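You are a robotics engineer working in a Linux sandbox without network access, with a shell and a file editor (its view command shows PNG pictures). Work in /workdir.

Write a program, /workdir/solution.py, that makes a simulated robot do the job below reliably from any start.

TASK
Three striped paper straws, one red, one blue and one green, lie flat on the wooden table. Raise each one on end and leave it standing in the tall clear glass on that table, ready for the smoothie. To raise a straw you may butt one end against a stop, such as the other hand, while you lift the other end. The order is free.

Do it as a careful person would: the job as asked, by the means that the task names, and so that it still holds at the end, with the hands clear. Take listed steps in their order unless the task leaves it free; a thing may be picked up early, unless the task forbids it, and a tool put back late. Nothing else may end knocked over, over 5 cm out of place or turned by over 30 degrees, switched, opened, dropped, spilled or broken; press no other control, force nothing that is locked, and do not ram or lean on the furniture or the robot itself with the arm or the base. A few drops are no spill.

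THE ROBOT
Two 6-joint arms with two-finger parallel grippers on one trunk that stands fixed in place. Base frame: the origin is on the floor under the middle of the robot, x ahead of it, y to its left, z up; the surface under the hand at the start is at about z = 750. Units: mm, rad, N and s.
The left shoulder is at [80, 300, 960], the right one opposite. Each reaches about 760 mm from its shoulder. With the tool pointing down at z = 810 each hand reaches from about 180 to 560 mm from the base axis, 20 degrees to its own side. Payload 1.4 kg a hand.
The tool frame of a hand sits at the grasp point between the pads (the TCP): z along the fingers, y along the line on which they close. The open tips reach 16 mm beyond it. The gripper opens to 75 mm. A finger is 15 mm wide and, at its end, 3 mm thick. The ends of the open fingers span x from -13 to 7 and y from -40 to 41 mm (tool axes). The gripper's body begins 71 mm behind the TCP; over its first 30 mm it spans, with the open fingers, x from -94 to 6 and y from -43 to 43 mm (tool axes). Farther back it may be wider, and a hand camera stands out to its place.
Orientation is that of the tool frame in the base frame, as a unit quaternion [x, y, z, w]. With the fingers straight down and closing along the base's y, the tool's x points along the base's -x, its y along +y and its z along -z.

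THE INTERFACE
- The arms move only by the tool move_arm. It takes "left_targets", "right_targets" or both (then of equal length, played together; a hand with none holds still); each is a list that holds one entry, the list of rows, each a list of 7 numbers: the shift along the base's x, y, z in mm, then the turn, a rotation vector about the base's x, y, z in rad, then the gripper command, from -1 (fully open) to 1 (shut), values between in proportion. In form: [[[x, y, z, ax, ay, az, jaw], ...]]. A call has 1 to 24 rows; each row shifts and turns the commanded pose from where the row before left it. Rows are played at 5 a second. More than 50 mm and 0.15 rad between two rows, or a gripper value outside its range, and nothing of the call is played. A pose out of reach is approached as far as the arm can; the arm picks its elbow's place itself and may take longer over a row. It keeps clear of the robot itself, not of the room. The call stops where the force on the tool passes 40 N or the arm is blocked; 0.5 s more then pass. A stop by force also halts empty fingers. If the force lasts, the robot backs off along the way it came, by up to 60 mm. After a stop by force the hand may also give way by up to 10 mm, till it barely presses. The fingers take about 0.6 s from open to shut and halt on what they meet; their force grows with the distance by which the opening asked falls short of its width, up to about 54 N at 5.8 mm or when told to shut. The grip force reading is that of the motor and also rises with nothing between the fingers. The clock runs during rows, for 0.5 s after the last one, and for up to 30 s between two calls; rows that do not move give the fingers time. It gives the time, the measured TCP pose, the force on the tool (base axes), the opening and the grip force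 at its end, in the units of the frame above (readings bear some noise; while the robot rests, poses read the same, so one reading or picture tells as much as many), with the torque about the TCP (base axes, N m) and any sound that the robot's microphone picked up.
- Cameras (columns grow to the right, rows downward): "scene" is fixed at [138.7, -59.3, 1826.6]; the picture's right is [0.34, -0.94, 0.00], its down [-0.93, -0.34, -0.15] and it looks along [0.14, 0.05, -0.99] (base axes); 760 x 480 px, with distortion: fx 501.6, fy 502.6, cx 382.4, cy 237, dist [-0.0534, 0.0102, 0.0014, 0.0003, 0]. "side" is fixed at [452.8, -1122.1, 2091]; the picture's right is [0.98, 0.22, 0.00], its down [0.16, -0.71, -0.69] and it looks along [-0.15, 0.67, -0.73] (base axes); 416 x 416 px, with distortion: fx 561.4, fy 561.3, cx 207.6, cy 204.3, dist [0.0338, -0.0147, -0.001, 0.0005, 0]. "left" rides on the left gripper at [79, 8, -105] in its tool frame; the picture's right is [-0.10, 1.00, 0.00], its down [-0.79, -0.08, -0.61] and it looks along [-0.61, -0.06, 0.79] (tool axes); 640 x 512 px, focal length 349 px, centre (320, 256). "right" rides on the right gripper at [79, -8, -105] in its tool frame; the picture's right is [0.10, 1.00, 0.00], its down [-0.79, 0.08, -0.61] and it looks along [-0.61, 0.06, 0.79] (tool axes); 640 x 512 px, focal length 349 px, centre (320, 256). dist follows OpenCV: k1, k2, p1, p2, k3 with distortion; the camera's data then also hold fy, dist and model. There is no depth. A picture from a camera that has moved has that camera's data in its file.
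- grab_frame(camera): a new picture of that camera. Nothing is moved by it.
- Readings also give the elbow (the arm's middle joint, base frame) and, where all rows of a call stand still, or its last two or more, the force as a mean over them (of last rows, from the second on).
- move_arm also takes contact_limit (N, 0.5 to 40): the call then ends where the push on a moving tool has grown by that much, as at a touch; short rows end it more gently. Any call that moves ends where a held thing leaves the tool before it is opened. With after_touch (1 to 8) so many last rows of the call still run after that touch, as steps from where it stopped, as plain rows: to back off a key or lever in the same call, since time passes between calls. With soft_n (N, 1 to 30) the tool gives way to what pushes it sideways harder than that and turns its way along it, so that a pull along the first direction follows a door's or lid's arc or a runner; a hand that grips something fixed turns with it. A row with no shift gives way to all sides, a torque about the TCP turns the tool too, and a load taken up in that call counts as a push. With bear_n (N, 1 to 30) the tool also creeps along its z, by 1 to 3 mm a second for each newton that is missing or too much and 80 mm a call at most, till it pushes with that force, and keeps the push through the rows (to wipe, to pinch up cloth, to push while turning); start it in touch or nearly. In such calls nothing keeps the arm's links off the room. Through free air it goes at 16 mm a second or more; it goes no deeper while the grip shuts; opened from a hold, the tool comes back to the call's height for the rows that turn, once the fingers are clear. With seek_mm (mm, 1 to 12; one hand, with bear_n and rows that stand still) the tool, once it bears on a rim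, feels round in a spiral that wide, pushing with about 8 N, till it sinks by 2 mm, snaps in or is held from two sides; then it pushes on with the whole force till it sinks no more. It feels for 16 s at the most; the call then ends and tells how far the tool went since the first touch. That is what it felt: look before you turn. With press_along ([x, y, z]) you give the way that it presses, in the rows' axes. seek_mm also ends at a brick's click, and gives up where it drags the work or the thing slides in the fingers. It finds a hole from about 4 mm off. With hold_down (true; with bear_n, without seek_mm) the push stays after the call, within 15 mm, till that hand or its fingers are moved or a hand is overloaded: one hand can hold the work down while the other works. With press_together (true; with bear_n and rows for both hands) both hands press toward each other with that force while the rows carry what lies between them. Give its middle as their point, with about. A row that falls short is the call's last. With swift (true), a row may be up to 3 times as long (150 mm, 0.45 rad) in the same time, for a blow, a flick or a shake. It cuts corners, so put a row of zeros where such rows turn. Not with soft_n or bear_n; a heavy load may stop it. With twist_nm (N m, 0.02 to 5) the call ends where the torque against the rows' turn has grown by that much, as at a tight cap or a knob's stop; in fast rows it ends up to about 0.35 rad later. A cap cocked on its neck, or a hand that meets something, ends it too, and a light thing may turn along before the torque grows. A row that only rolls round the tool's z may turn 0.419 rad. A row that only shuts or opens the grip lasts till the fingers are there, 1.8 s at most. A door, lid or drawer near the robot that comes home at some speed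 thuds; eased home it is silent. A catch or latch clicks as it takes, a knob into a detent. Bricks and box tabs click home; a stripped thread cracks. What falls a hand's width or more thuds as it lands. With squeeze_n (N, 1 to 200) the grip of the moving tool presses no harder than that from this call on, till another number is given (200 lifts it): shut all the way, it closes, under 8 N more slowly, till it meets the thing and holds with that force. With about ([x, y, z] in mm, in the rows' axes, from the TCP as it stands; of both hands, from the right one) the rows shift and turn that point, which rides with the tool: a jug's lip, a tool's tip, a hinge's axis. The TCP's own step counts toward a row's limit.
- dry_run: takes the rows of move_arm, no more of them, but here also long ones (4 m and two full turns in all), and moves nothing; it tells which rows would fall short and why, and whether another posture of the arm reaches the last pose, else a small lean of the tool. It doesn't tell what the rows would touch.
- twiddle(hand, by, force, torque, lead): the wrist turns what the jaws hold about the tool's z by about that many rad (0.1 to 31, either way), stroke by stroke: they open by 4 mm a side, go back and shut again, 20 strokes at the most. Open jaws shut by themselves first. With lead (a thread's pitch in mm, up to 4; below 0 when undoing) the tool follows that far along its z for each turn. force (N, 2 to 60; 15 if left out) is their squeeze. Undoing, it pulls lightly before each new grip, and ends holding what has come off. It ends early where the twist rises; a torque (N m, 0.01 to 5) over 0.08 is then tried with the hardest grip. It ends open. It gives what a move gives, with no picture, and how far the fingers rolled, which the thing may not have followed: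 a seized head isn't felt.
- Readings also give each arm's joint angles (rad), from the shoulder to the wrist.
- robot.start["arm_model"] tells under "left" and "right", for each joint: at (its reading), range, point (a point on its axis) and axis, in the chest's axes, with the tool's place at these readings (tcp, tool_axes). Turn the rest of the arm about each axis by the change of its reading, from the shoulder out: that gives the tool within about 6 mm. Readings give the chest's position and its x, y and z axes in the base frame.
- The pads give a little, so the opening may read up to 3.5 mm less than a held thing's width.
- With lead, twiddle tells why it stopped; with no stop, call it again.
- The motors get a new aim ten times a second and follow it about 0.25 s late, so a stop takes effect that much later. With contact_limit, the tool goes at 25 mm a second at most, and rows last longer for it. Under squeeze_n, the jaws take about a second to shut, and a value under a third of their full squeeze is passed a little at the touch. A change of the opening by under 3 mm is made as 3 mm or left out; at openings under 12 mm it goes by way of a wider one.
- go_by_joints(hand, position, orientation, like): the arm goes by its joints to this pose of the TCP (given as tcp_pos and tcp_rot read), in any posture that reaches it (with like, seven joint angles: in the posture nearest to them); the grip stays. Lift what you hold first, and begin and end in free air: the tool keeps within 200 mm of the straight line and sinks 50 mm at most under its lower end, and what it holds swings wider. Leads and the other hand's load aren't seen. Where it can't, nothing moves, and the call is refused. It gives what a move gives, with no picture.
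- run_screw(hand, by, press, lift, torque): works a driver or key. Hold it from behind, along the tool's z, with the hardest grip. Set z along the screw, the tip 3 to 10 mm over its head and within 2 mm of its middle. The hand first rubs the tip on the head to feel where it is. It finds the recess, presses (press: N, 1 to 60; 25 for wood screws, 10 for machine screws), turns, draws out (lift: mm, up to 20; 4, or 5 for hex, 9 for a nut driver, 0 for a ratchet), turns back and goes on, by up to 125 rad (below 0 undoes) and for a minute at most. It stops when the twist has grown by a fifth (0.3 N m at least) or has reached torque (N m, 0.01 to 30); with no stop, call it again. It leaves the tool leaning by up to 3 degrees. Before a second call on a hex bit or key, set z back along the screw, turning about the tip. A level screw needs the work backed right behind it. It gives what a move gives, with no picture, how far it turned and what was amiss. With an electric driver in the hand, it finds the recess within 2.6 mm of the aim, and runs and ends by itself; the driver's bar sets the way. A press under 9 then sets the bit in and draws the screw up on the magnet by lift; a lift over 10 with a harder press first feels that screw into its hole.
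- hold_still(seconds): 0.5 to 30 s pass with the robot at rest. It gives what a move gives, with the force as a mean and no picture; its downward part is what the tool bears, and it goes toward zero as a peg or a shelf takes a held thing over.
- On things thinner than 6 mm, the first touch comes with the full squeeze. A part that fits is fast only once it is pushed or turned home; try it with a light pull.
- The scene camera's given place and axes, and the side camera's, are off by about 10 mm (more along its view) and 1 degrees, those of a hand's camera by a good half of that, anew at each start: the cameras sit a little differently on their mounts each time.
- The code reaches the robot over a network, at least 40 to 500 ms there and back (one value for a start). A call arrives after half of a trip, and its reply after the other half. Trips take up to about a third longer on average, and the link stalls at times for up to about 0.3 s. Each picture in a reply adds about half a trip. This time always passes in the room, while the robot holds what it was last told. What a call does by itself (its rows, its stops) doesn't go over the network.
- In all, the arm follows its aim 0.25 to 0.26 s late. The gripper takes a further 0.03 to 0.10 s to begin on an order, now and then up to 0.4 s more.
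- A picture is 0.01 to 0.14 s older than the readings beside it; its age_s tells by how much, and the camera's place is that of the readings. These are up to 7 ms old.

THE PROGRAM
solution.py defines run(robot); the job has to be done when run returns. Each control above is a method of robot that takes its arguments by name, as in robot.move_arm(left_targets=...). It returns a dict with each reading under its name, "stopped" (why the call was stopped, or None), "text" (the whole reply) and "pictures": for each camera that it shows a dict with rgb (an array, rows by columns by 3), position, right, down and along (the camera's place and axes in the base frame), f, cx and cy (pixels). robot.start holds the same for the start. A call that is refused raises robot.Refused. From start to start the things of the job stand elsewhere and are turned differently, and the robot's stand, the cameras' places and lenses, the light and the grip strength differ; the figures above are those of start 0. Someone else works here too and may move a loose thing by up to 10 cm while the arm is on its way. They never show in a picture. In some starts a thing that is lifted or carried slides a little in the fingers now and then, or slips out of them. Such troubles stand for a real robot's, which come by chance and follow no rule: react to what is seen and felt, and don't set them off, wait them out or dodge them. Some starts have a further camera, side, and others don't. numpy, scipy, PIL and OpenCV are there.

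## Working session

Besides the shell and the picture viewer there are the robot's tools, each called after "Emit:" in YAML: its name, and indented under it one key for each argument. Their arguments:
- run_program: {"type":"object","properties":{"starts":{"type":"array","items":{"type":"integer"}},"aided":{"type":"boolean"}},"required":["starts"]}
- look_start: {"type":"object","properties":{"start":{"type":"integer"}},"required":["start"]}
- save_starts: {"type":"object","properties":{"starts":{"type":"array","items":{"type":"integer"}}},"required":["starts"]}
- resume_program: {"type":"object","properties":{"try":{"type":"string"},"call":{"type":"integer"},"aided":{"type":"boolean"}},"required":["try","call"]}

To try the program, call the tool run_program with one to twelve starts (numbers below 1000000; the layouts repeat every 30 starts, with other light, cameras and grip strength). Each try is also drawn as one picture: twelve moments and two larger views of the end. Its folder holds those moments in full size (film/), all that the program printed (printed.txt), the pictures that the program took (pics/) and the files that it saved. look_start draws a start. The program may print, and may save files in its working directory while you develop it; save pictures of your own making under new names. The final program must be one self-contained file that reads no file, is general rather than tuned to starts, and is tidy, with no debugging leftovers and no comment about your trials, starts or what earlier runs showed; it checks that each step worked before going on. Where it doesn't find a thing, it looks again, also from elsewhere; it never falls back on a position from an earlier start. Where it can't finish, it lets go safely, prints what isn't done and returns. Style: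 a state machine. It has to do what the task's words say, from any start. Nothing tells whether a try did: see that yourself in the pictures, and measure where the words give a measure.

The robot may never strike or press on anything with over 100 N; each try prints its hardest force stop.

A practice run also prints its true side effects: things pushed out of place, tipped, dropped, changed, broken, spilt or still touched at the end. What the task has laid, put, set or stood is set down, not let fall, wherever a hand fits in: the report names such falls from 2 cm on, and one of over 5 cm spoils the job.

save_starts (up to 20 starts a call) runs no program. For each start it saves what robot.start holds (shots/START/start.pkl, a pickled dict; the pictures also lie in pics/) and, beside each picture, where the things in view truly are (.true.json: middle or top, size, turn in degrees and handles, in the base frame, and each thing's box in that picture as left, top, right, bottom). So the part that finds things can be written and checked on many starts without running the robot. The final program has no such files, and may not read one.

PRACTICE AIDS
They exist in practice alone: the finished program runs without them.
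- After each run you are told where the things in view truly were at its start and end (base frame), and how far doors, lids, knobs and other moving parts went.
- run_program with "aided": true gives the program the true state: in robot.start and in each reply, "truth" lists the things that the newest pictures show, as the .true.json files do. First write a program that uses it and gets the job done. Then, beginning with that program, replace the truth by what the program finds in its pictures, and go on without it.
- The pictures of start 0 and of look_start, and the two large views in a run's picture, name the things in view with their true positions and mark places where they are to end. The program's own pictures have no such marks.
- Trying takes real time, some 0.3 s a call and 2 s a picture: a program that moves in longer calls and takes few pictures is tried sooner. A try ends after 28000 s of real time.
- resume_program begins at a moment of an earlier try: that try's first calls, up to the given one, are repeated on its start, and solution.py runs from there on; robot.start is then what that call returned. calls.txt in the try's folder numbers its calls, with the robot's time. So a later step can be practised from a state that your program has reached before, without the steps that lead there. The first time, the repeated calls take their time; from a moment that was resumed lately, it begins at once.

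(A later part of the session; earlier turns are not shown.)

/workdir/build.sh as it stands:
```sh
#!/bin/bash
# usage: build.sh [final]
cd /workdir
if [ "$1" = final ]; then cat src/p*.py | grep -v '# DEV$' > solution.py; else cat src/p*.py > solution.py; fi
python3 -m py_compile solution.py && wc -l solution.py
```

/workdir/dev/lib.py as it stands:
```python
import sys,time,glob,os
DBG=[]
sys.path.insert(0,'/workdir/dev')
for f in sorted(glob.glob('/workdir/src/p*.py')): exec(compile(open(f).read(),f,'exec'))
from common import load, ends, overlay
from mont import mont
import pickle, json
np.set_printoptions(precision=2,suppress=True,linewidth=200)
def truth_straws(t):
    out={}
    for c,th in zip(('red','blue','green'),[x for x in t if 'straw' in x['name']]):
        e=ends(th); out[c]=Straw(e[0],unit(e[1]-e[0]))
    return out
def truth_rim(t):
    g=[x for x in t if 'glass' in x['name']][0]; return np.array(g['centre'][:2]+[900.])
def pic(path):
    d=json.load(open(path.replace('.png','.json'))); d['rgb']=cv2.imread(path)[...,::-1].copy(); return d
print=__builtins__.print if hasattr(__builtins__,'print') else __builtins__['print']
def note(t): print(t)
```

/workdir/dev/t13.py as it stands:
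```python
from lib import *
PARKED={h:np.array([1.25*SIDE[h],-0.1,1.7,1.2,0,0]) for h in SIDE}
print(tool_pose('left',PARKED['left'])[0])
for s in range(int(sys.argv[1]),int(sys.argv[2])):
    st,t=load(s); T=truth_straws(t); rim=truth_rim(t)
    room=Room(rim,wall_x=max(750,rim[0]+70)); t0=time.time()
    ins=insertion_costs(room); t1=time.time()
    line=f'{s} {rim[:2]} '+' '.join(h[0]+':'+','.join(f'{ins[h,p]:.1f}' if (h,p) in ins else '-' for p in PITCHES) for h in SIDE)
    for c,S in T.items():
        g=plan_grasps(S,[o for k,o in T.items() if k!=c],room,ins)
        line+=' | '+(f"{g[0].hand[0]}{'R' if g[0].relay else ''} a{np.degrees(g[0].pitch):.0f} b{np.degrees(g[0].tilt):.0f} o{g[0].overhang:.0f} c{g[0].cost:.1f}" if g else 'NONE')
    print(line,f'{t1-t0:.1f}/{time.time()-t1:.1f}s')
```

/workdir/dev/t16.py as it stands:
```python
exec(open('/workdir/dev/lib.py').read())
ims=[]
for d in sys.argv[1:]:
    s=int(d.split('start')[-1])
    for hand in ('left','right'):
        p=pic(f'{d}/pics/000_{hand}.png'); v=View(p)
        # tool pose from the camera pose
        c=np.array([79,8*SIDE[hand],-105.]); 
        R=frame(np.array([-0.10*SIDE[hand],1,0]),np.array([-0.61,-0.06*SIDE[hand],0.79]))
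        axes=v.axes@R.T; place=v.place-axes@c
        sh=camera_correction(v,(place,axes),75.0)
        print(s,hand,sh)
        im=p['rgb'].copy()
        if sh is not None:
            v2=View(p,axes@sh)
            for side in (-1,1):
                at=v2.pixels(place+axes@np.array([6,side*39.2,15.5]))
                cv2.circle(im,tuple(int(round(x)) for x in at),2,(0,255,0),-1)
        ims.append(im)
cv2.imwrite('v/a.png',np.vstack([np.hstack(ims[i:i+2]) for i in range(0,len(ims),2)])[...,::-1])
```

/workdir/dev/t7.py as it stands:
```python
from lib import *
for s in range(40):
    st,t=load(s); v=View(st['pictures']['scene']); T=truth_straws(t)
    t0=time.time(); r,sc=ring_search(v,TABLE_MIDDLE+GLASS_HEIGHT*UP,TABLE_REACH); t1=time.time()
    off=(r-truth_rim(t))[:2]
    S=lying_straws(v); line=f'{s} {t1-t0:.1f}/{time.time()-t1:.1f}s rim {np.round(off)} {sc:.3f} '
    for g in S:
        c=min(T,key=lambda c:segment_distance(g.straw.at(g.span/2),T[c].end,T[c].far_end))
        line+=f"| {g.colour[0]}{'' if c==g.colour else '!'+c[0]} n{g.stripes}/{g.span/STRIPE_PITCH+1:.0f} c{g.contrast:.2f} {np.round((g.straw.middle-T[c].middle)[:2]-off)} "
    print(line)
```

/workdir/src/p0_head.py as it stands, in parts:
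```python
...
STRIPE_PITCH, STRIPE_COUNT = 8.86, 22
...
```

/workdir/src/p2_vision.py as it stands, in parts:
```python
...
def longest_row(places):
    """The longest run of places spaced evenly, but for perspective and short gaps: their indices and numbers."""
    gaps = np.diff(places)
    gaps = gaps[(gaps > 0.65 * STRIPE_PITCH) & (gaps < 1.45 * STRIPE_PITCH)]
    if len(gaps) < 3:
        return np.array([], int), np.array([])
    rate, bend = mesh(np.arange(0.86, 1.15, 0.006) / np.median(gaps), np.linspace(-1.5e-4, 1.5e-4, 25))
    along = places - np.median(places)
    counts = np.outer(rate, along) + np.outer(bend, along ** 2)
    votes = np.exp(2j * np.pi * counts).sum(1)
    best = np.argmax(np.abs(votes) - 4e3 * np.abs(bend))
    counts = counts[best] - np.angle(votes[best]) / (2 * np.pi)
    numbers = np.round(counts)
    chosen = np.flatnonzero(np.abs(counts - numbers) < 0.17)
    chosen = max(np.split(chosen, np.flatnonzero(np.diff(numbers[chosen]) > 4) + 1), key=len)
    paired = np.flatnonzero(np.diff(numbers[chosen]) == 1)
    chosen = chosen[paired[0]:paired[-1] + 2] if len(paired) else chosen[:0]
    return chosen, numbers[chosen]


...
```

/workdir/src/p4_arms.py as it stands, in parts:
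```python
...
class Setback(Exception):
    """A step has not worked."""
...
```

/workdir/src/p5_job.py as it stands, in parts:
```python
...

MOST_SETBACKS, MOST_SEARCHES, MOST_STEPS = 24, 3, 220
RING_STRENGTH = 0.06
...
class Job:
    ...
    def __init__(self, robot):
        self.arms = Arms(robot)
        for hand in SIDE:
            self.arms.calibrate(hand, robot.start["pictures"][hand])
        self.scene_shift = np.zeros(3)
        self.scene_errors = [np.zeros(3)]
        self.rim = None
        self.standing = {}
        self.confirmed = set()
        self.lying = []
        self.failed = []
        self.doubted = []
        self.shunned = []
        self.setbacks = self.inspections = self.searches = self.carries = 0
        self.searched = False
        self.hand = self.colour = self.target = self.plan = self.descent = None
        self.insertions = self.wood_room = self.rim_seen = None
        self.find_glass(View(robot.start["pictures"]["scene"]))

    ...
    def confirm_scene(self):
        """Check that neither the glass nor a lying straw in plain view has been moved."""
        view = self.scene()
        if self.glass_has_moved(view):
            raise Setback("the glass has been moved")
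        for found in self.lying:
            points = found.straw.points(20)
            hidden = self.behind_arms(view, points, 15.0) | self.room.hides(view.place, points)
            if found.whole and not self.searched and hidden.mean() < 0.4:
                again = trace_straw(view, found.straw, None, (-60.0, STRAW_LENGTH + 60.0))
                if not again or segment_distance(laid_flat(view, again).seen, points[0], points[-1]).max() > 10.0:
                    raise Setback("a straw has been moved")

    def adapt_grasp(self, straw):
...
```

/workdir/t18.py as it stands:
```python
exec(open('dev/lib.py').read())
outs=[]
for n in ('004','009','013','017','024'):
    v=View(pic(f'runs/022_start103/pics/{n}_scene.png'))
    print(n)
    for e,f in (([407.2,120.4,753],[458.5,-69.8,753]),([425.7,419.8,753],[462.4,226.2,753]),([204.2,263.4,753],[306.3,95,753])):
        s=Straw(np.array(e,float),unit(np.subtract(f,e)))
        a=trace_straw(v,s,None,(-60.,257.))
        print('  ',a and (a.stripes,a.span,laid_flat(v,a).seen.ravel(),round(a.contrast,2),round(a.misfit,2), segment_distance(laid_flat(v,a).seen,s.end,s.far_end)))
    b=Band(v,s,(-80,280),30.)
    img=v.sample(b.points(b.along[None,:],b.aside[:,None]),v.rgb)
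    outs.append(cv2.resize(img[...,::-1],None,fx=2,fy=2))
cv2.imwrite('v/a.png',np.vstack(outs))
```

View /workdir/v/a.png

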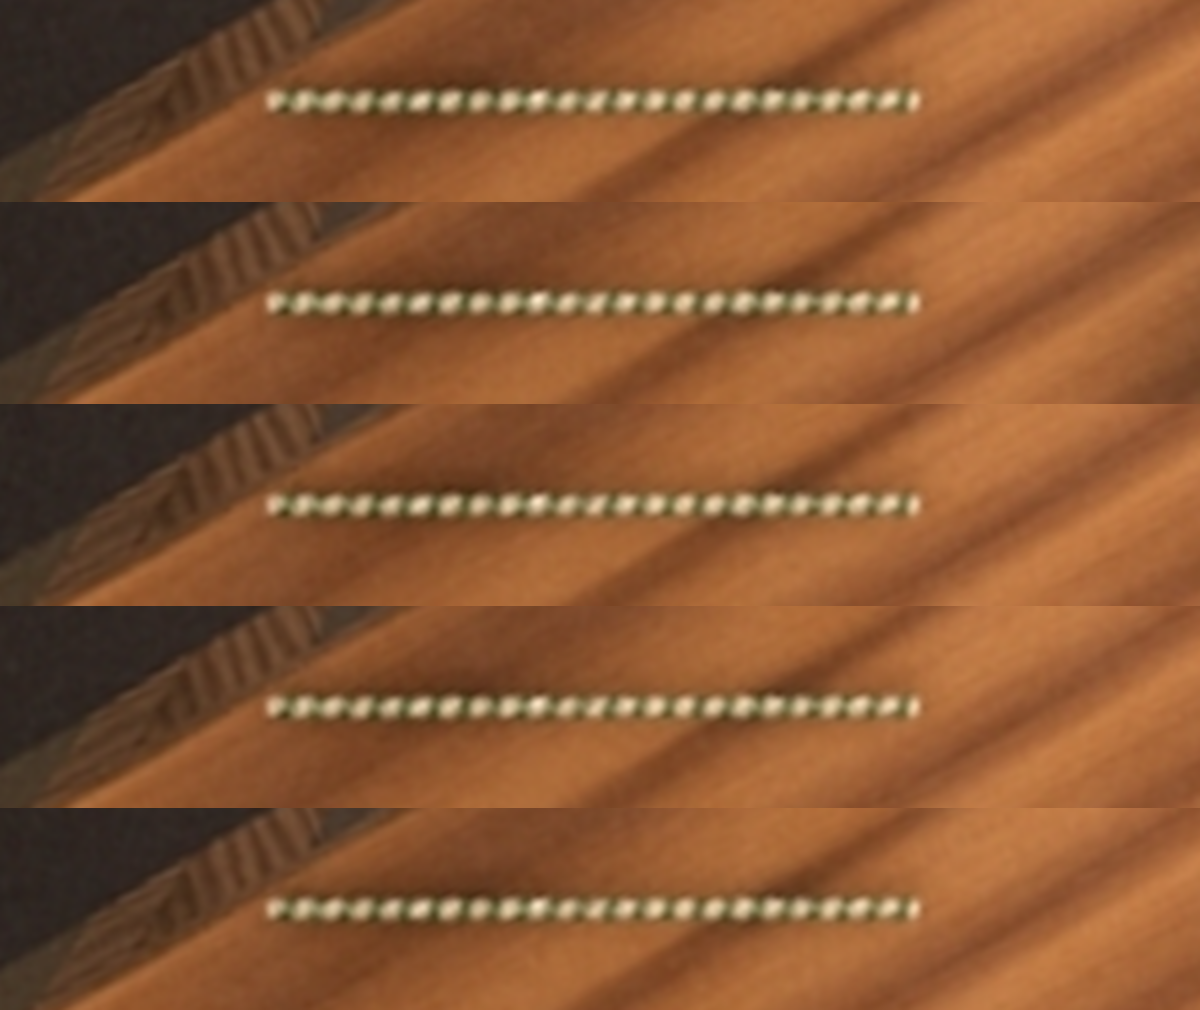

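```bash
cd /workdir && python3 - <<'EOF'
p='src/p2_vision.py'; s=open(p).read()
s=s.replace('''    paired = np.flatnonzero(np.diff(numbers[chosen]) == 1)
''','''    windows = [chosen[index:][numbers[chosen[index:]] <= numbers[first] + STRIPE_COUNT]
               for index, first in enumerate(chosen)]
    chosen = max(windows, key=len, default=chosen)
    paired = np.flatnonzero(np.diff(numbers[chosen]) == 1)
''')
s=s.replace('''"""The longest run of places spaced evenly, but for perspective and short gaps: their indices and numbers."""''','''"""The indices and numbers of the most places that are spaced like one straw's stripes, short gaps allowed."""''')
open(p,'w').write(s)
p='src/p5_job.py'; s=open(p).read()
s=s.replace("MOST_SETBACKS, MOST_SEARCHES, MOST_STEPS = 24, 3, 220","MOST_SETBACKS, MOST_SEARCHES, MOST_ALARMS, MOST_STEPS = 24, 3, 3, 220")
s=s.replace("self.setbacks = self.inspections = self.searches = self.carries = 0","self.setbacks = self.inspections = self.searches = self.carries = self.alarms = 0")
s=s.replace('''            if found.whole and not self.searched and hidden.mean() < 0.4:
''','''            if found.whole and not self.searched and hidden.mean() < 0.4 and self.alarms < MOST_ALARMS:
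''')
s=s.replace('''                    raise Setback("a straw has been moved")
''','''                    self.alarms += 1
                    raise Setback("a straw seems to have been moved")
''')
open(p,'w').write(s)
EOF
python3 t18.py | head -12; cat t7.py; cat t13.py; cat t16.py; ls shots | wc -l
```

```text
004
   (22, np.float64(186.06), array([408.59, 115.14, 753.  , 457.05, -64.5 , 753.  ]), np.float32(0.94), np.float64(0.09), array([0.03, 0.02]))
   (22, np.float64(186.06), array([426.68, 414.36, 753.  , 461.41, 231.57, 753.  ]), np.float32(0.94), np.float64(0.07), array([0.05, 0.02]))
   (22, np.float64(186.06), array([207.11, 258.8 , 753.  , 303.44,  99.61, 753.  ]), np.float32(0.87), np.float64(0.12), array([0.1 , 0.05]))
009
   (22, np.float64(186.06), array([408.61, 115.14, 753.  , 456.94, -64.53, 753.  ]), np.float32(0.97), np.float64(0.1), array([0.  , 0.14]))
   (22, np.float64(186.06), array([426.59, 414.34, 753.  , 461.46, 231.58, 753.  ]), np.float32(0.95), np.float64(0.08), array([0.14, 0.08]))
   (22, np.float64(186.06), array([207.12, 258.82, 753.  , 303.48,  99.66, 753.  ]), np.float32(0.86), np.float64(0.14), array([0.12, 0.  ]))
013
   (22, np.float64(186.06), array([408.67, 115.16, 753.  , 456.96, -64.52, 753.  ]), np.float32(0.95), np.float64(0.13), array([0.05, 0.11]))
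   (22, np.float64(186.06), array([426.58, 414.31, 753.  , 461.4 , 231.54, 753.  ]), np.float32(0.95), np.float64(0.08), array([0.16, 0.01]))
   (22, np.float64(186.06), array([207.17, 258.84, 753.  , 303.45,  99.63, 753.  ]), np.float32(0.85), np.float64(0.16), array([0.17, 0.04]))
40cat: t7.py: No such file or directory
cat: t13.py: No such file or directory
cat: t16.py: No such file or directory
```

```bash
cd /workdir && ls . dev; cat dev/t7.py dev/t13.py dev/t16.py dev/common.py; cat dev/fault.py; cat fbuild.sh
```

```text
.:
__pycache__
build.sh
dev
fbuild.sh
good_dev_015.py
pics
runs
shots
solution.py
src
start0
t17.py
t18.py
v

dev:
common.py
exp1.py
exp2.py
exp_base.py
fault.py
feas.py
kin.py
lib.py
lst.py
mont.py
scan.py
t1.py
t10.py
t11.py
t12.py
t13.py
t14.py
t15.py
t16.py
t2.py
t3.py
t4.py
t5.py
t6.py
t7.py
t8.py
t9.py
from lib import *
for s in range(40):
    st,t=load(s); v=View(st['pictures']['scene']); T=truth_straws(t)
    t0=time.time(); r,sc=ring_search(v,TABLE_MIDDLE+GLASS_HEIGHT*UP,TABLE_REACH); t1=time.time()
    off=(r-truth_rim(t))[:2]
    S=lying_straws(v); line=f'{s} {t1-t0:.1f}/{time.time()-t1:.1f}s rim {np.round(off)} {sc:.3f} '
    for g in S:
        c=min(T,key=lambda c:segment_distance(g.straw.at(g.span/2),T[c].end,T[c].far_end))
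        line+=f"| {g.colour[0]}{'' if c==g.colour else '!'+c[0]} n{g.stripes}/{g.span/STRIPE_PITCH+1:.0f} c{g.contrast:.2f} {np.round((g.straw.middle-T[c].middle)[:2]-off)} "
    print(line)
from lib import *
PARKED={h:np.array([1.25*SIDE[h],-0.1,1.7,1.2,0,0]) for h in SIDE}
print(tool_pose('left',PARKED['left'])[0])
for s in range(int(sys.argv[1]),int(sys.argv[2])):
    st,t=load(s); T=truth_straws(t); rim=truth_rim(t)
    room=Room(rim,wall_x=max(750,rim[0]+70)); t0=time.time()
    ins=insertion_costs(room); t1=time.time()
    line=f'{s} {rim[:2]} '+' '.join(h[0]+':'+','.join(f'{ins[h,p]:.1f}' if (h,p) in ins else '-' for p in PITCHES) for h in SIDE)
    for c,S in T.items():
        g=plan_grasps(S,[o for k,o in T.items() if k!=c],room,ins)
        line+=' | '+(f"{g[0].hand[0]}{'R' if g[0].relay else ''} a{np.degrees(g[0].pitch):.0f} b{np.degrees(g[0].tilt):.0f} o{g[0].overhang:.0f} c{g[0].cost:.1f}" if g else 'NONE')
    print(line,f'{t1-t0:.1f}/{time.time()-t1:.1f}s')
exec(open('/workdir/dev/lib.py').read())
ims=[]
for d in sys.argv[1:]:
    s=int(d.split('start')[-1])
    for hand in ('left','right'):
        p=pic(f'{d}/pics/000_{hand}.png'); v=View(p)
        # tool pose from the camera pose
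        c=np.array([79,8*SIDE[hand],-105.]); 
        R=frame(np.array([-0.10*SIDE[hand],1,0]),np.array([-0.61,-0.06*SIDE[hand],0.79]))
        axes=v.axes@R.T; place=v.place-axes@c
        sh=camera_correction(v,(place,axes),75.0)
        print(s,hand,sh)
        im=p['rgb'].copy()
        if sh is not None:
            v2=View(p,axes@sh)
            for side in (-1,1):
                at=v2.pixels(place+axes@np.array([6,side*39.2,15.5]))
                cv2.circle(im,tuple(int(round(x)) for x in at),2,(0,255,0),-1)
        ims.append(im)
cv2.imwrite('v/a.png',np.vstack([np.hstack(ims[i:i+2]) for i in range(0,len(ims),2)])[...,::-1])
import pickle, json, numpy as np, cv2
def load(s):
    st=pickle.load(open(f'/workdir/shots/{s}/start.pkl','rb'))
    t=json.load(open(f'/workdir/shots/{s}/pics/000_scene.true.json'))['things']
    return st,t
def proj(p,P):
    P=np.atleast_2d(P)-np.array(p['position'])
    x=P@np.array(p['right']);y=P@np.array(p['down']);z=P@np.array(p['along'])
    x=x/z;y=y/z
    if 'dist' in p:
        k1,k2,p1,p2,k3=p['dist'];r=x*x+y*y;f=1+k1*r+k2*r*r+k3*r**3
        x,y=x*f+2*p1*x*y+p2*(r+2*x*x),y*f+p1*(r+2*y*y)+2*p2*x*y
    return np.stack([p['cx']+p['f']*x,p['cy']+p.get('fy',p['f'])*y],1),z
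def ends(t):
    c=np.array(t['centre']);a=np.radians(t['yaw']);d=np.array([np.cos(a),np.sin(a),0])*98.5
    return np.array([c-d,c+d])
def overlay(p,things):
    im=cv2.cvtColor(p['rgb'],cv2.COLOR_RGB2BGR).copy()
    for t in things:
        if 'straw' in t['name']:
            e=ends(t); P=e[0]+np.linspace(0,1,11)[:,None]*(e[1]-e[0])
        elif 'glass' in t['name']:
            a=np.linspace(0,6.28,16); c=np.array(t['centre'])
            P=np.concatenate([np.stack([c[0]+31*np.cos(a),c[1]+31*np.sin(a),z+0*a],1) for z in (750,900)])
        else: continue
        uv,z=proj(p,P)
        for (u,v),zz in zip(uv,z):
            if zz>10 and abs(u)<2000 and abs(v)<2000: cv2.circle(im,(int(round(u)),int(round(v))),1,(0,255,0),-1)
    return im


# ---- practice-only fault injection
class FaultyRobot:
    def __init__(self, robot):
        self.robot, self.start, self.Refused, self.grab_frame = robot, robot.start, robot.Refused, robot.grab_frame
        self.slip_in = None
    def move_arm(self, **k):
        key = [n for n in k if n.endswith("_targets")][0]
        rows = k[key][0]
        if self.slip_in is not None and rows[0][6] > 0.99:
            if self.slip_in < len(rows):
                if self.slip_in: self.robot.move_arm(**{key: [rows[:self.slip_in]]})
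                self.slip_in = None
                self.robot.move_arm(**{key: [[[0, 0, 0, 0, 0, 0, 0.6]] * 3]})
                r = dict(self.robot.move_arm(**{key: [[[0, 0, 0, 0, 0, 0, 1.0]] * 3]}))
                r["stopped"] = "TEST fumble"
                return r
            self.slip_in -= len(rows)
        return self.robot.move_arm(**k)


class FaultyJob(Job):
    def fault(self, *names):
        if self.faults and self.faults[0] in names and len(self.standing) >= self.when[0]:
            name = self.faults.pop(0); self.when.pop(0)
            print("TEST", name)
            return name
    def jump(self, most=100.0):
        return heading(self.rng.uniform(0, 7)) * self.rng.uniform(0.3 * most, most)
    def approach(self):
        if self.fault("straw_moved"):
            d, a = self.jump(), self.rng.uniform(-0.3, 0.3) * self.rng.integers(2)
            for o in (self.target, self.plan):
                m = o.straw.middle + d; w = turn(a * UP) @ o.straw.way; o.straw = Straw(m - w * STRAW_LENGTH / 2, w)
            if self.room.clearance(self.hand, joints_for(self.hand, *plan_first_look(self.plan, self.room)), 75.0) < 20: raise Setback("TEST skip")
        if self.fault("glass_moved"):
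            self.rim = self.rim + self.jump()
        return super().approach()
    def grasp(self):
        if self.fault("straw_moved_late"):
            self.plan.straw = self.plan.straw.shifted(self.jump(50.0))
        return super().grasp()
    def carry(self):
        f = self.fault("slip_lift", "slip_carry")
        if f: self.arms.robot.slip_in = 0 if f == "slip_lift" else int(self.rng.integers(4, 16))
        return super().carry()
    def watch_from(self, hand, pose):
        return super().watch_from(hand, pose)
    def descent_pose(self, depth):
        if depth == DEPTHS[0] and self.fault("glass_moved_late"):
            self.rim = self.rim + self.jump()
        return super().descent_pose(depth)
    def slide(self):
        h = self.held; pinch = h.at((FINGER_TIP - h.end) @ h.way); over = (FINGER_TIP - h.end) @ h.way
        w = turn([0, self.rng.choice([-1, 1]) * self.rng.uniform(0.05, 0.15), 0]) @ h.way
        self.arms.held[self.hand] = Straw(pinch - w * (over + self.rng.uniform(-5, 12)), w)
    def align(self):
        if self.fault("slip_above"): self.arms.robot.slip_in = 0
        if self.fault("slide"): self.slide()
        return super().align()
    def lower(self):
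        if self.fault("slip_inside"): self.arms.robot.slip_in = int(self.rng.integers(0, 10))
        if self.fault("slide_late"): self.slide()
        return super().lower()


def run(robot):
    np.set_printoptions(precision=1, suppress=True, linewidth=250)
    job = FaultyJob(FaultyRobot(robot))
    job.rng = np.random.default_rng(int(np.asarray(robot.start["pictures"]["scene"]["rgb"]).sum()) + SALT)
    job.faults = [str(f) for f in job.rng.choice(FAULTS, COUNT, replace=False)]
    job.when = sorted(job.rng.integers(0, 3, COUNT).tolist())
    print("TEST plan", job.faults, job.when)
    job.run()
#!/bin/sh
# usage: fbuild.sh salt count fault...
./build.sh; s=$1; c=$2; shift; shift
python3 - "$s" "$c" "$@" >> solution.py <<'P'
import sys
print(f"SALT, COUNT, FAULTS = {sys.argv[1]}, {sys.argv[2]}, {sys.argv[3:]}")
print(open('dev/fault.py').read())
P
```

```bash
cd /workdir && python3 dev/t7.py 2>&1 | cut -c1-200; ./build.sh
```

```text
0 0.2/1.3s rim [-4.  6.] 0.117 | g n22/22 c0.75 [-3. -2.] | r n22/22 c0.72 [-4. -3.] | g!b n22/22 c0.72 [0. 2.] 
1 0.2/1.2s rim [ 26. -10.] 0.114 | g!b n17/17 c0.83 [ 6. -2.] | g n22/22 c0.85 [5. 0.] | r n22/22 c0.79 [ 3. -2.] 
2 0.2/1.1s rim [-17. -12.] 0.118 | g n22/22 c0.83 [ 4. -0.] | r n22/22 c0.80 [1. 1.] | g!b n22/22 c0.76 [ 4. -1.] 
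3 0.2/1.1s rim [ 4. -8.] 0.120 | g!b n22/22 c0.70 [ 0. -1.] | g n22/22 c0.68 [-1. -1.] | r n22/22 c0.67 [ 1. -3.] 
4 0.2/1.2s rim [-1.  4.] 0.113 | g!b n22/22 c1.13 [-3.  0.] | r n22/22 c1.18 [-1. -9.] | g n17/17 c1.00 [ 26. -38.] 
5 0.2/1.1s rim [10. -5.] 0.119 | g!b n21/21 c1.03 [5. 3.] | g n22/22 c0.81 [1. 4.] | r n22/22 c0.87 [-4.  4.] 
6 0.2/1.1s rim [-2.  2.] 0.120 | r n22/22 c1.18 [-3.  4.] | g!b n22/22 c1.00 [ 1. -1.] | g n22/22 c1.09 [1. 3.] 
7 0.2/1.1s rim [-6. 19.] 0.119 | g!b n19/19 c0.71 [ 10. -22.] | g n22/22 c0.65 [-1. -1.] | r n22/22 c0.67 [ 3. -0.] 
8 0.2/1.2s rim [ -3. -24.] 0.119 | g n22/22 c1.07 [-0. -5.] | r n22/22 c1.05 [-1. -1.] | g!b n22/22 c1.07 [-3. -6.] 
9 0.2/1.1s rim [-2. 14.] 0.110 | g!b n22/22 c0.77 [ 1. -4.] | g n22/22 c0.65 [ 5. -4.] | r n22/22 c0.56 [5. 1.] 
10 0.2/1.1s rim [  1. -16.] 0.113 | r n22/22 c0.70 [ 0. -5.] | g!b n17/17 c0.70 [-5. -2.] | g n21/21 c0.65 [ 1. -5.] 
11 0.2/1.2s rim [-10. -20.] 0.120 | r n20/20 c0.86 [ 6. 20.] | g!b n22/22 c0.83 [ 3. -2.] | g n22/22 c0.73 [1. 2.] 
12 0.2/1.2s rim [-8. 26.] 0.110 | r n22/22 c0.90 [0. 2.] | g!b n16/16 c0.87 [-1.  6.] | g n19/19 c0.82 [25.  3.] 
13 0.2/1.2s rim [24.  4.] 0.120 | r n22/22 c1.02 [ 4. -0.] | g n22/22 c1.05 [5. 1.] | g!b n20/22 c1.08 [ 8. -0.] 
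14 0.2/1.2s rim [-12.   2.] 0.120 | g n22/22 c0.93 [1. 1.] | g!b n22/22 c0.97 [-2.  3.] | r n22/22 c0.85 [3. 4.] 
15 0.2/1.2s rim [ -6. -16.] 0.120 | g!b n22/22 c0.98 [ 2. -6.] | g n22/22 c0.92 [ 5. -2.] | r n22/22 c0.89 [5. 1.] 
16 0.2/1.1s rim [ 5. -6.] 0.090 | b n22/22 c0.78 [-3. -2.] | r n21/22 c0.62 [ 0. -7.] | g n22/22 c0.67 [-2. -3.] 
17 0.2/1.2s rim [-26.  -8.] 0.120 | r n22/22 c1.03 [2. 1.] | g n22/22 c1.00 [ 5. -2.] | g!b n15/15 c0.96 [ 47. -49.] 
18 0.2/1.2s rim [ 10. -14.] 0.120 | r n22/22 c0.92 [ 1. -1.] | g n22/22 c0.90 [ 3. -2.] | g!b n14/14 c0.94 [ 4. -5.] 
19 0.2/1.2s rim [ 24. -18.] 0.117 | r n22/22 c0.74 [ 1. -3.] | g n22/22 c0.71 [ 2. -1.] | g!b n22/22 c0.71 [ 4. -1.] 
20 0.2/1.2s rim [ 8. 20.] 0.107 | r n22/22 c0.71 [-2.  1.] | g!b n22/22 c0.82 [1. 4.] | g n22/22 c0.76 [-1.  4.] 
21 0.2/1.2s rim [-13.  -6.] 0.116 | r n22/22 c0.88 [-4.  6.] | g!b n22/22 c0.73 [-0.  2.] | g n22/22 c0.74 [-1.  6.] 
22 0.2/1.1s rim [-9. -3.] 0.118 | g!b n22/22 c0.85 [4. 1.] | g n22/22 c0.80 [2. 3.] | r n22/22 c0.84 [-0.  1.] 
23 0.2/1.1s rim [-14.   0.] 0.120 | g!b n22/22 c0.97 [ 4. -4.] | r n22/22 c0.92 [2. 3.] | g n22/22 c0.90 [5. 1.] 
24 0.2/1.2s rim [-7.  4.] 0.120 | g n22/22 c1.13 [ 5. -1.] | g!b n22/22 c1.11 [ 4. -2.] | r n22/22 c1.00 [6. 1.] 
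25 0.2/1.1s rim [-2.  9.] 0.116 | r n21/21 c0.74 [4. 3.] | g!b n22/22 c0.76 [-3. -4.] | g n22/22 c0.66 [ 0. -4.] 
26 0.2/1.1s rim [-28.  -3.] 0.119 | g!b n22/22 c0.67 [12.  2.] | g n21/21 c0.68 [8. 3.] | r n22/22 c0.65 [1. 7.] 
27 0.2/1.2s rim [-8. -4.] 0.120 | g n22/22 c0.73 [ 3. -3.] | g!b n22/22 c0.83 [ 1. -4.] | r n22/22 c0.77 [5. 1.] 
28 0.2/1.1s rim [ 4. -7.] 0.117 | g!b n22/22 c1.06 [ 3. -3.] | r n22/22 c1.01 [3. 0.] | g n22/22 c1.06 [ 4. -1.] 
29 0.2/1.0s rim [-24.  -4.] 0.118 | r n21/21 c0.85 [4. 1.] | g!b n22/22 c0.84 [-4. -8.] | g n22/22 c0.72 [ 1. -7.] 
30 0.2/1.1s rim [16. 28.] 0.103 | g!b n22/22 c0.85 [0. 5.] | r n21/21 c0.91 [-1. -5.] | g n23/23 c0.87 [-5. -5.] 
31 0.2/1.1s rim [-6.  2.] 0.104 | r n20/20 c1.00 [ 1. 14.] | g!b n22/22 c0.98 [4. 6.] | g n22/22 c0.95 [-2.  2.] | g!b n9/9 c0.44 [ 10. 265.] 
32 0.1/1.1s rim [-8.  2.] 0.120 | r n22/22 c0.96 [-2.  4.] | g n22/22 c0.95 [3. 4.] | g!b n22/22 c0.89 [4. 2.] 
33 0.2/1.1s rim [ 18. -16.] 0.101 | r n22/22 c1.03 [ 2. -9.] | g!b n22/22 c1.03 [-3. -0.] | g n22/22 c0.98 [-8. -5.] 
34 0.2/1.2s rim [ -7. -12.] 0.114 | r n22/22 c0.87 [-3.  4.] | g n19/19 c0.73 [ 18. -17.] | g!b n21/21 c0.79 [6. 2.] | r n9/11 c0.38 [120.  17.] 
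35 0.2/1.1s rim [-18. -12.] 0.120 | g!b n14/14 c1.25 [-1. -8.] | r n22/22 c1.04 [ 3. -5.] | g n22/22 c0.94 [ 2. -7.] 
36 0.2/1.1s rim [10.  8.] 0.119 | g!b n22/22 c0.75 [ 2. -0.] | r n22/22 c0.70 [1. 1.] | g n22/22 c0.63 [2. 2.] 
37 0.2/1.2s rim [-24.   8.] 0.120 | r n22/22 c0.99 [-1.  1.] | g!b n19/19 c0.98 [ 10. -25.] | g n22/22 c0.96 [-1.  1.] 
38 0.2/1.3s rim [ 0. -2.] 0.109 | g!b n22/22 c0.76 [ 3. -2.] | r n22/22 c0.69 [-1. -2.] | g n21/21 c0.67 [-0.  2.] 
39 0.2/1.2s rim [-6.  0.] 0.114 | g!b n22/22 c0.60 [2. 4.] | r n22/22 c0.51 [-6.  1.] | g n21/21 c0.54 [-7.  8.] 
1724 solution.py
```

Emit:
run_program:
  starts: [103,105,106,107,108,109,110,111,112,113,114,115]

```text
start 103: the program ran to its end; ended at 300 s after 162 calls; force stops 0; side effects: none; picture: runs/023_start103/film.png
truly, at the start (base frame, mm): paper straw middle [434.0, 18.0, 753.0], turned 105.0 degrees; tall glass middle [366.0, 169.0, 825.0], turned 4.0 degrees; paper straw middle [447.0, 319.0, 753.0], turned 101.0 degrees; paper straw middle [255.0, 175.0, 753.0], turned 121.0 degrees; banana middle [650.0, 366.0, 769.0], turned 90.0 degrees
truly, at the end (base frame, mm): paper straw middle [372.0, 188.0, 862.0], turned -107.0 degrees; tall glass middle [366.0, 169.0, 825.0], turned 4.0 degrees; paper straw middle [378.0, 153.0, 862.0], turned -53.0 degrees; paper straw middle [362.0, 149.0, 862.0], turned 74.0 degrees
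All straws stand in the glass.

start 105: the program ran to its end; ended at 236 s after 162 calls; force stops 0; side effects: none; picture: runs/023_start105/film.png
truly, at the start (base frame, mm): paper straw middle [500.0, -54.0, 753.0], turned 136.0 degrees; tall glass middle [518.0, 134.0, 825.0], turned 36.0 degrees; paper straw middle [296.0, 271.0, 753.0], turned 7.0 degrees; paper straw middle [258.0, 53.0, 753.0], turned -130.0 degrees; banana middle [650.0, 403.0, 769.0], turned 90.0 degrees
truly, at the end (base frame, mm): paper straw middle [515.0, 154.0, 862.0], turned 101.0 degrees; tall glass middle [518.0, 134.0, 825.0], turned 36.0 degrees; paper straw middle [531.0, 149.0, 862.0], turned 53.0 degrees; paper straw middle [524.0, 115.0, 862.0], turned 103.0 degrees
All straws stand in the glass.

start 106: the program ran to its end; ended at 313 s after 154 calls; force stops 0; side effects: none; picture: runs/023_start106/film.png
truly, at the start (base frame, mm): paper straw middle [303.0, -395.0, 753.0], turned 70.0 degrees; tall glass middle [583.0, -153.0, 825.0], turned 44.0 degrees; paper straw middle [319.0, 18.0, 753.0], turned -28.0 degrees; paper straw middle [277.0, -150.0, 753.0], turned -37.0 degrees; banana middle [650.0, 117.0, 769.0], turned 90.0 degrees
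truly, at the end (base frame, mm): paper straw middle [592.0, -135.0, 862.0], turned -118.0 degrees; tall glass middle [583.0, -153.0, 825.0], turned 44.0 degrees; paper straw middle [578.0, -164.0, 858.0], turned -131.0 degrees; paper straw middle [583.0, -132.0, 862.0], turned 83.0 degrees
check: the rim is not in view
All straws stand in the glass.

start 107: the program ran to its end; ended at 383 s after 199 calls; force stops 0; side effects: none; picture: runs/023_start107/film.png
truly, at the start (base frame, mm): paper straw middle [592.0, -212.0, 753.0], turned -172.0 degrees; tall glass middle [615.0, 4.0, 825.0], turned 83.0 degrees; paper straw middle [506.0, 232.0, 753.0], turned 136.0 degrees; paper straw middle [438.0, -29.0, 753.0], turned 156.0 degrees; banana middle [767.0, 300.0, 769.0], turned 90.0 degrees
truly, at the end (base frame, mm): paper straw middle [618.0, 24.0, 862.0], turned 74.0 degrees; tall glass middle [615.0, 4.0, 825.0], turned 83.0 degrees; paper straw middle [622.0, -14.0, 862.0], turned 130.0 degrees; paper straw middle [627.0, 21.0, 862.0], turned 56.0 degrees
All straws stand in the glass.

start 108: the program ran to its end; ended at 266 s after 191 calls; force stops 0; side effects: none; picture: runs/023_start108/film.png
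truly, at the start (base frame, mm): paper straw middle [476.0, -21.0, 753.0], turned -168.0 degrees; tall glass middle [429.0, 72.0, 825.0], turned 53.0 degrees; paper straw middle [368.0, 362.0, 753.0], turned 20.0 degrees; paper straw middle [231.0, 148.0, 753.0], turned 97.0 degrees; banana middle [650.0, 440.0, 769.0], turned 90.0 degrees
truly, at the end (base frame, mm): paper straw middle [429.0, 92.0, 862.0], turned -85.0 degrees; tall glass middle [429.0, 72.0, 825.0], turned 53.0 degrees; paper straw middle [437.0, 53.0, 862.0], turned -72.0 degrees; paper straw middle [444.0, 83.0, 861.0], turned -130.0 degrees
All straws stand in the glass.

start 109: the program ran to its end; ended at 292 s after 163 calls; force stops 0; side effects: none; picture: runs/023_start109/film.png
truly, at the start (base frame, mm): paper straw middle [279.0, -91.0, 753.0], turned 70.0 degrees; tall glass middle [447.0, -13.0, 825.0], turned 23.0 degrees; paper straw middle [378.0, 239.0, 753.0], turned -154.0 degrees; paper straw middle [202.0, 132.0, 753.0], turned -103.0 degrees; banana middle [560.0, 350.0, 769.0], turned 90.0 degrees
truly, at the end (base frame, mm): paper straw middle [454.0, 6.0, 862.0], turned 68.0 degrees; tall glass middle [447.0, -13.0, 825.0], turned 23.0 degrees; paper straw middle [456.0, -32.0, 862.0], turned 107.0 degrees; paper straw middle [444.0, -34.0, 862.0], turned 79.0 degrees
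All straws stand in the glass.

start 110: the program ran to its end; ended at 274 s after 155 calls; force stops 0; side effects: none; picture: runs/023_start110/film.png
truly, at the start (base frame, mm): paper straw middle [434.0, -248.0, 753.0], turned 0.0 degrees; tall glass middle [491.0, -140.0, 825.0], turned -30.0 degrees; paper straw middle [361.0, 123.0, 753.0], turned 47.0 degrees; paper straw middle [270.0, -150.0, 753.0], turned -137.0 degrees; banana middle [600.0, 193.0, 769.0], turned 90.0 degrees
truly, at the end (base frame, mm): paper straw middle [491.0, -119.0, 862.0], turned 94.0 degrees; tall glass middle [491.0, -140.0, 825.0], turned -30.0 degrees; paper straw middle [501.0, -158.0, 862.0], turned 123.0 degrees; paper straw middle [505.0, -124.0, 862.0], turned -128.0 degrees
All straws stand in the glass.

start 111: the program ran to its end; ended at 242 s after 160 calls; force stops 0; side effects: none; picture: runs/023_start111/film.png
truly, at the start (base frame, mm): paper straw middle [495.0, -88.0, 753.0], turned -49.0 degrees; tall glass middle [448.0, 208.0, 825.0], turned -13.0 degrees; paper straw middle [345.0, 349.0, 753.0], turned -82.0 degrees; paper straw middle [329.0, 80.0, 753.0], turned -45.0 degrees; banana middle [700.0, 448.0, 769.0], turned 90.0 degrees
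truly, at the end (base frame, mm): paper straw middle [454.0, 227.0, 862.0], turned -108.0 degrees; tall glass middle [448.0, 208.0, 825.0], turned -13.0 degrees; paper straw middle [447.0, 188.0, 862.0], turned 79.0 degrees; paper straw middle [462.0, 194.0, 862.0], turned -55.0 degrees
All straws stand in the glass.

start 112: the program ran to its end; ended at 283 s after 157 calls; force stops 0; side effects: none; picture: runs/023_start112/film.png
truly, at the start (base frame, mm): paper straw middle [424.0, -143.0, 753.0], turned -160.0 degrees; tall glass middle [510.0, -17.0, 825.0], turned 51.0 degrees; paper straw middle [311.0, 163.0, 753.0], turned -84.0 degrees; paper straw middle [225.0, -5.0, 753.0], turned -79.0 degrees; banana middle [650.0, 255.0, 769.0], turned 90.0 degrees
truly, at the end (base frame, mm): paper straw middle [510.0, -38.0, 862.0], turned -97.0 degrees; tall glass middle [510.0, -17.0, 825.0], turned 51.0 degrees; paper straw middle [522.0, -34.0, 862.0], turned 123.0 degrees; paper straw middle [524.0, -4.0, 861.0], turned 40.0 degrees
All straws stand in the glass.

start 113: the program ran to its end; ended at 296 s after 208 calls; force stops 0; side effects: none; picture: runs/023_start113/film.png
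truly, at the start (base frame, mm): paper straw middle [529.0, -209.0, 753.0], turned 150.0 degrees; tall glass middle [542.0, -64.0, 825.0], turned -62.0 degrees; paper straw middle [526.0, 252.0, 753.0], turned -141.0 degrees; paper straw middle [368.0, 8.0, 753.0], turned -49.0 degrees; banana middle [702.0, 300.0, 769.0], turned 90.0 degrees
truly, at the end (base frame, mm): paper straw middle [543.0, -44.0, 862.0], turned -97.0 degrees; tall glass middle [542.0, -64.0, 825.0], turned -62.0 degrees; paper straw middle [547.0, -83.0, 862.0], turned 107.0 degrees; paper straw middle [554.0, -48.0, 862.0], turned -121.0 degrees
All straws stand in the glass.

start 114: the program ran to its end; ended at 258 s after 153 calls; force stops 0; side effects: none; picture: runs/023_start114/film.png
truly, at the start (base frame, mm): paper straw middle [272.0, -148.0, 753.0], turned -126.0 degrees; tall glass middle [478.0, 35.0, 825.0], turned -110.0 degrees; paper straw middle [327.0, 156.0, 753.0], turned -101.0 degrees; paper straw middle [242.0, 51.0, 753.0], turned -64.0 degrees; banana middle [600.0, 383.0, 769.0], turned 90.0 degrees
truly, at the end (base frame, mm): paper straw middle [481.0, 55.0, 862.0], turned -97.0 degrees; tall glass middle [478.0, 35.0, 825.0], turned -110.0 degrees; paper straw middle [482.0, 15.0, 862.0], turned -87.0 degrees; paper straw middle [472.0, 45.0, 858.0], turned 146.0 degrees
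All straws stand in the glass.

start 115: the program ran to its end; ended at 316 s after 233 calls; force stops 0; side effects: none; picture: runs/023_start115/film.png
truly, at the start (base frame, mm): paper straw middle [495.0, -228.0, 753.0], turned -108.0 degrees; tall glass middle [505.0, -59.0, 825.0], turned -124.0 degrees; paper straw middle [533.0, 226.0, 753.0], turned 12.0 degrees; paper straw middle [471.0, 59.0, 753.0], turned -178.0 degrees; banana middle [717.0, 300.0, 769.0], turned 90.0 degrees
truly, at the end (base frame, mm): paper straw middle [512.0, -41.0, 862.0], turned 69.0 degrees; tall glass middle [505.0, -59.0, 825.0], turned -123.0 degrees; paper straw middle [514.0, -78.0, 862.0], turned -80.0 degrees; paper straw middle [503.0, -79.0, 862.0], turned 87.0 degrees
All straws stand in the glass.
```

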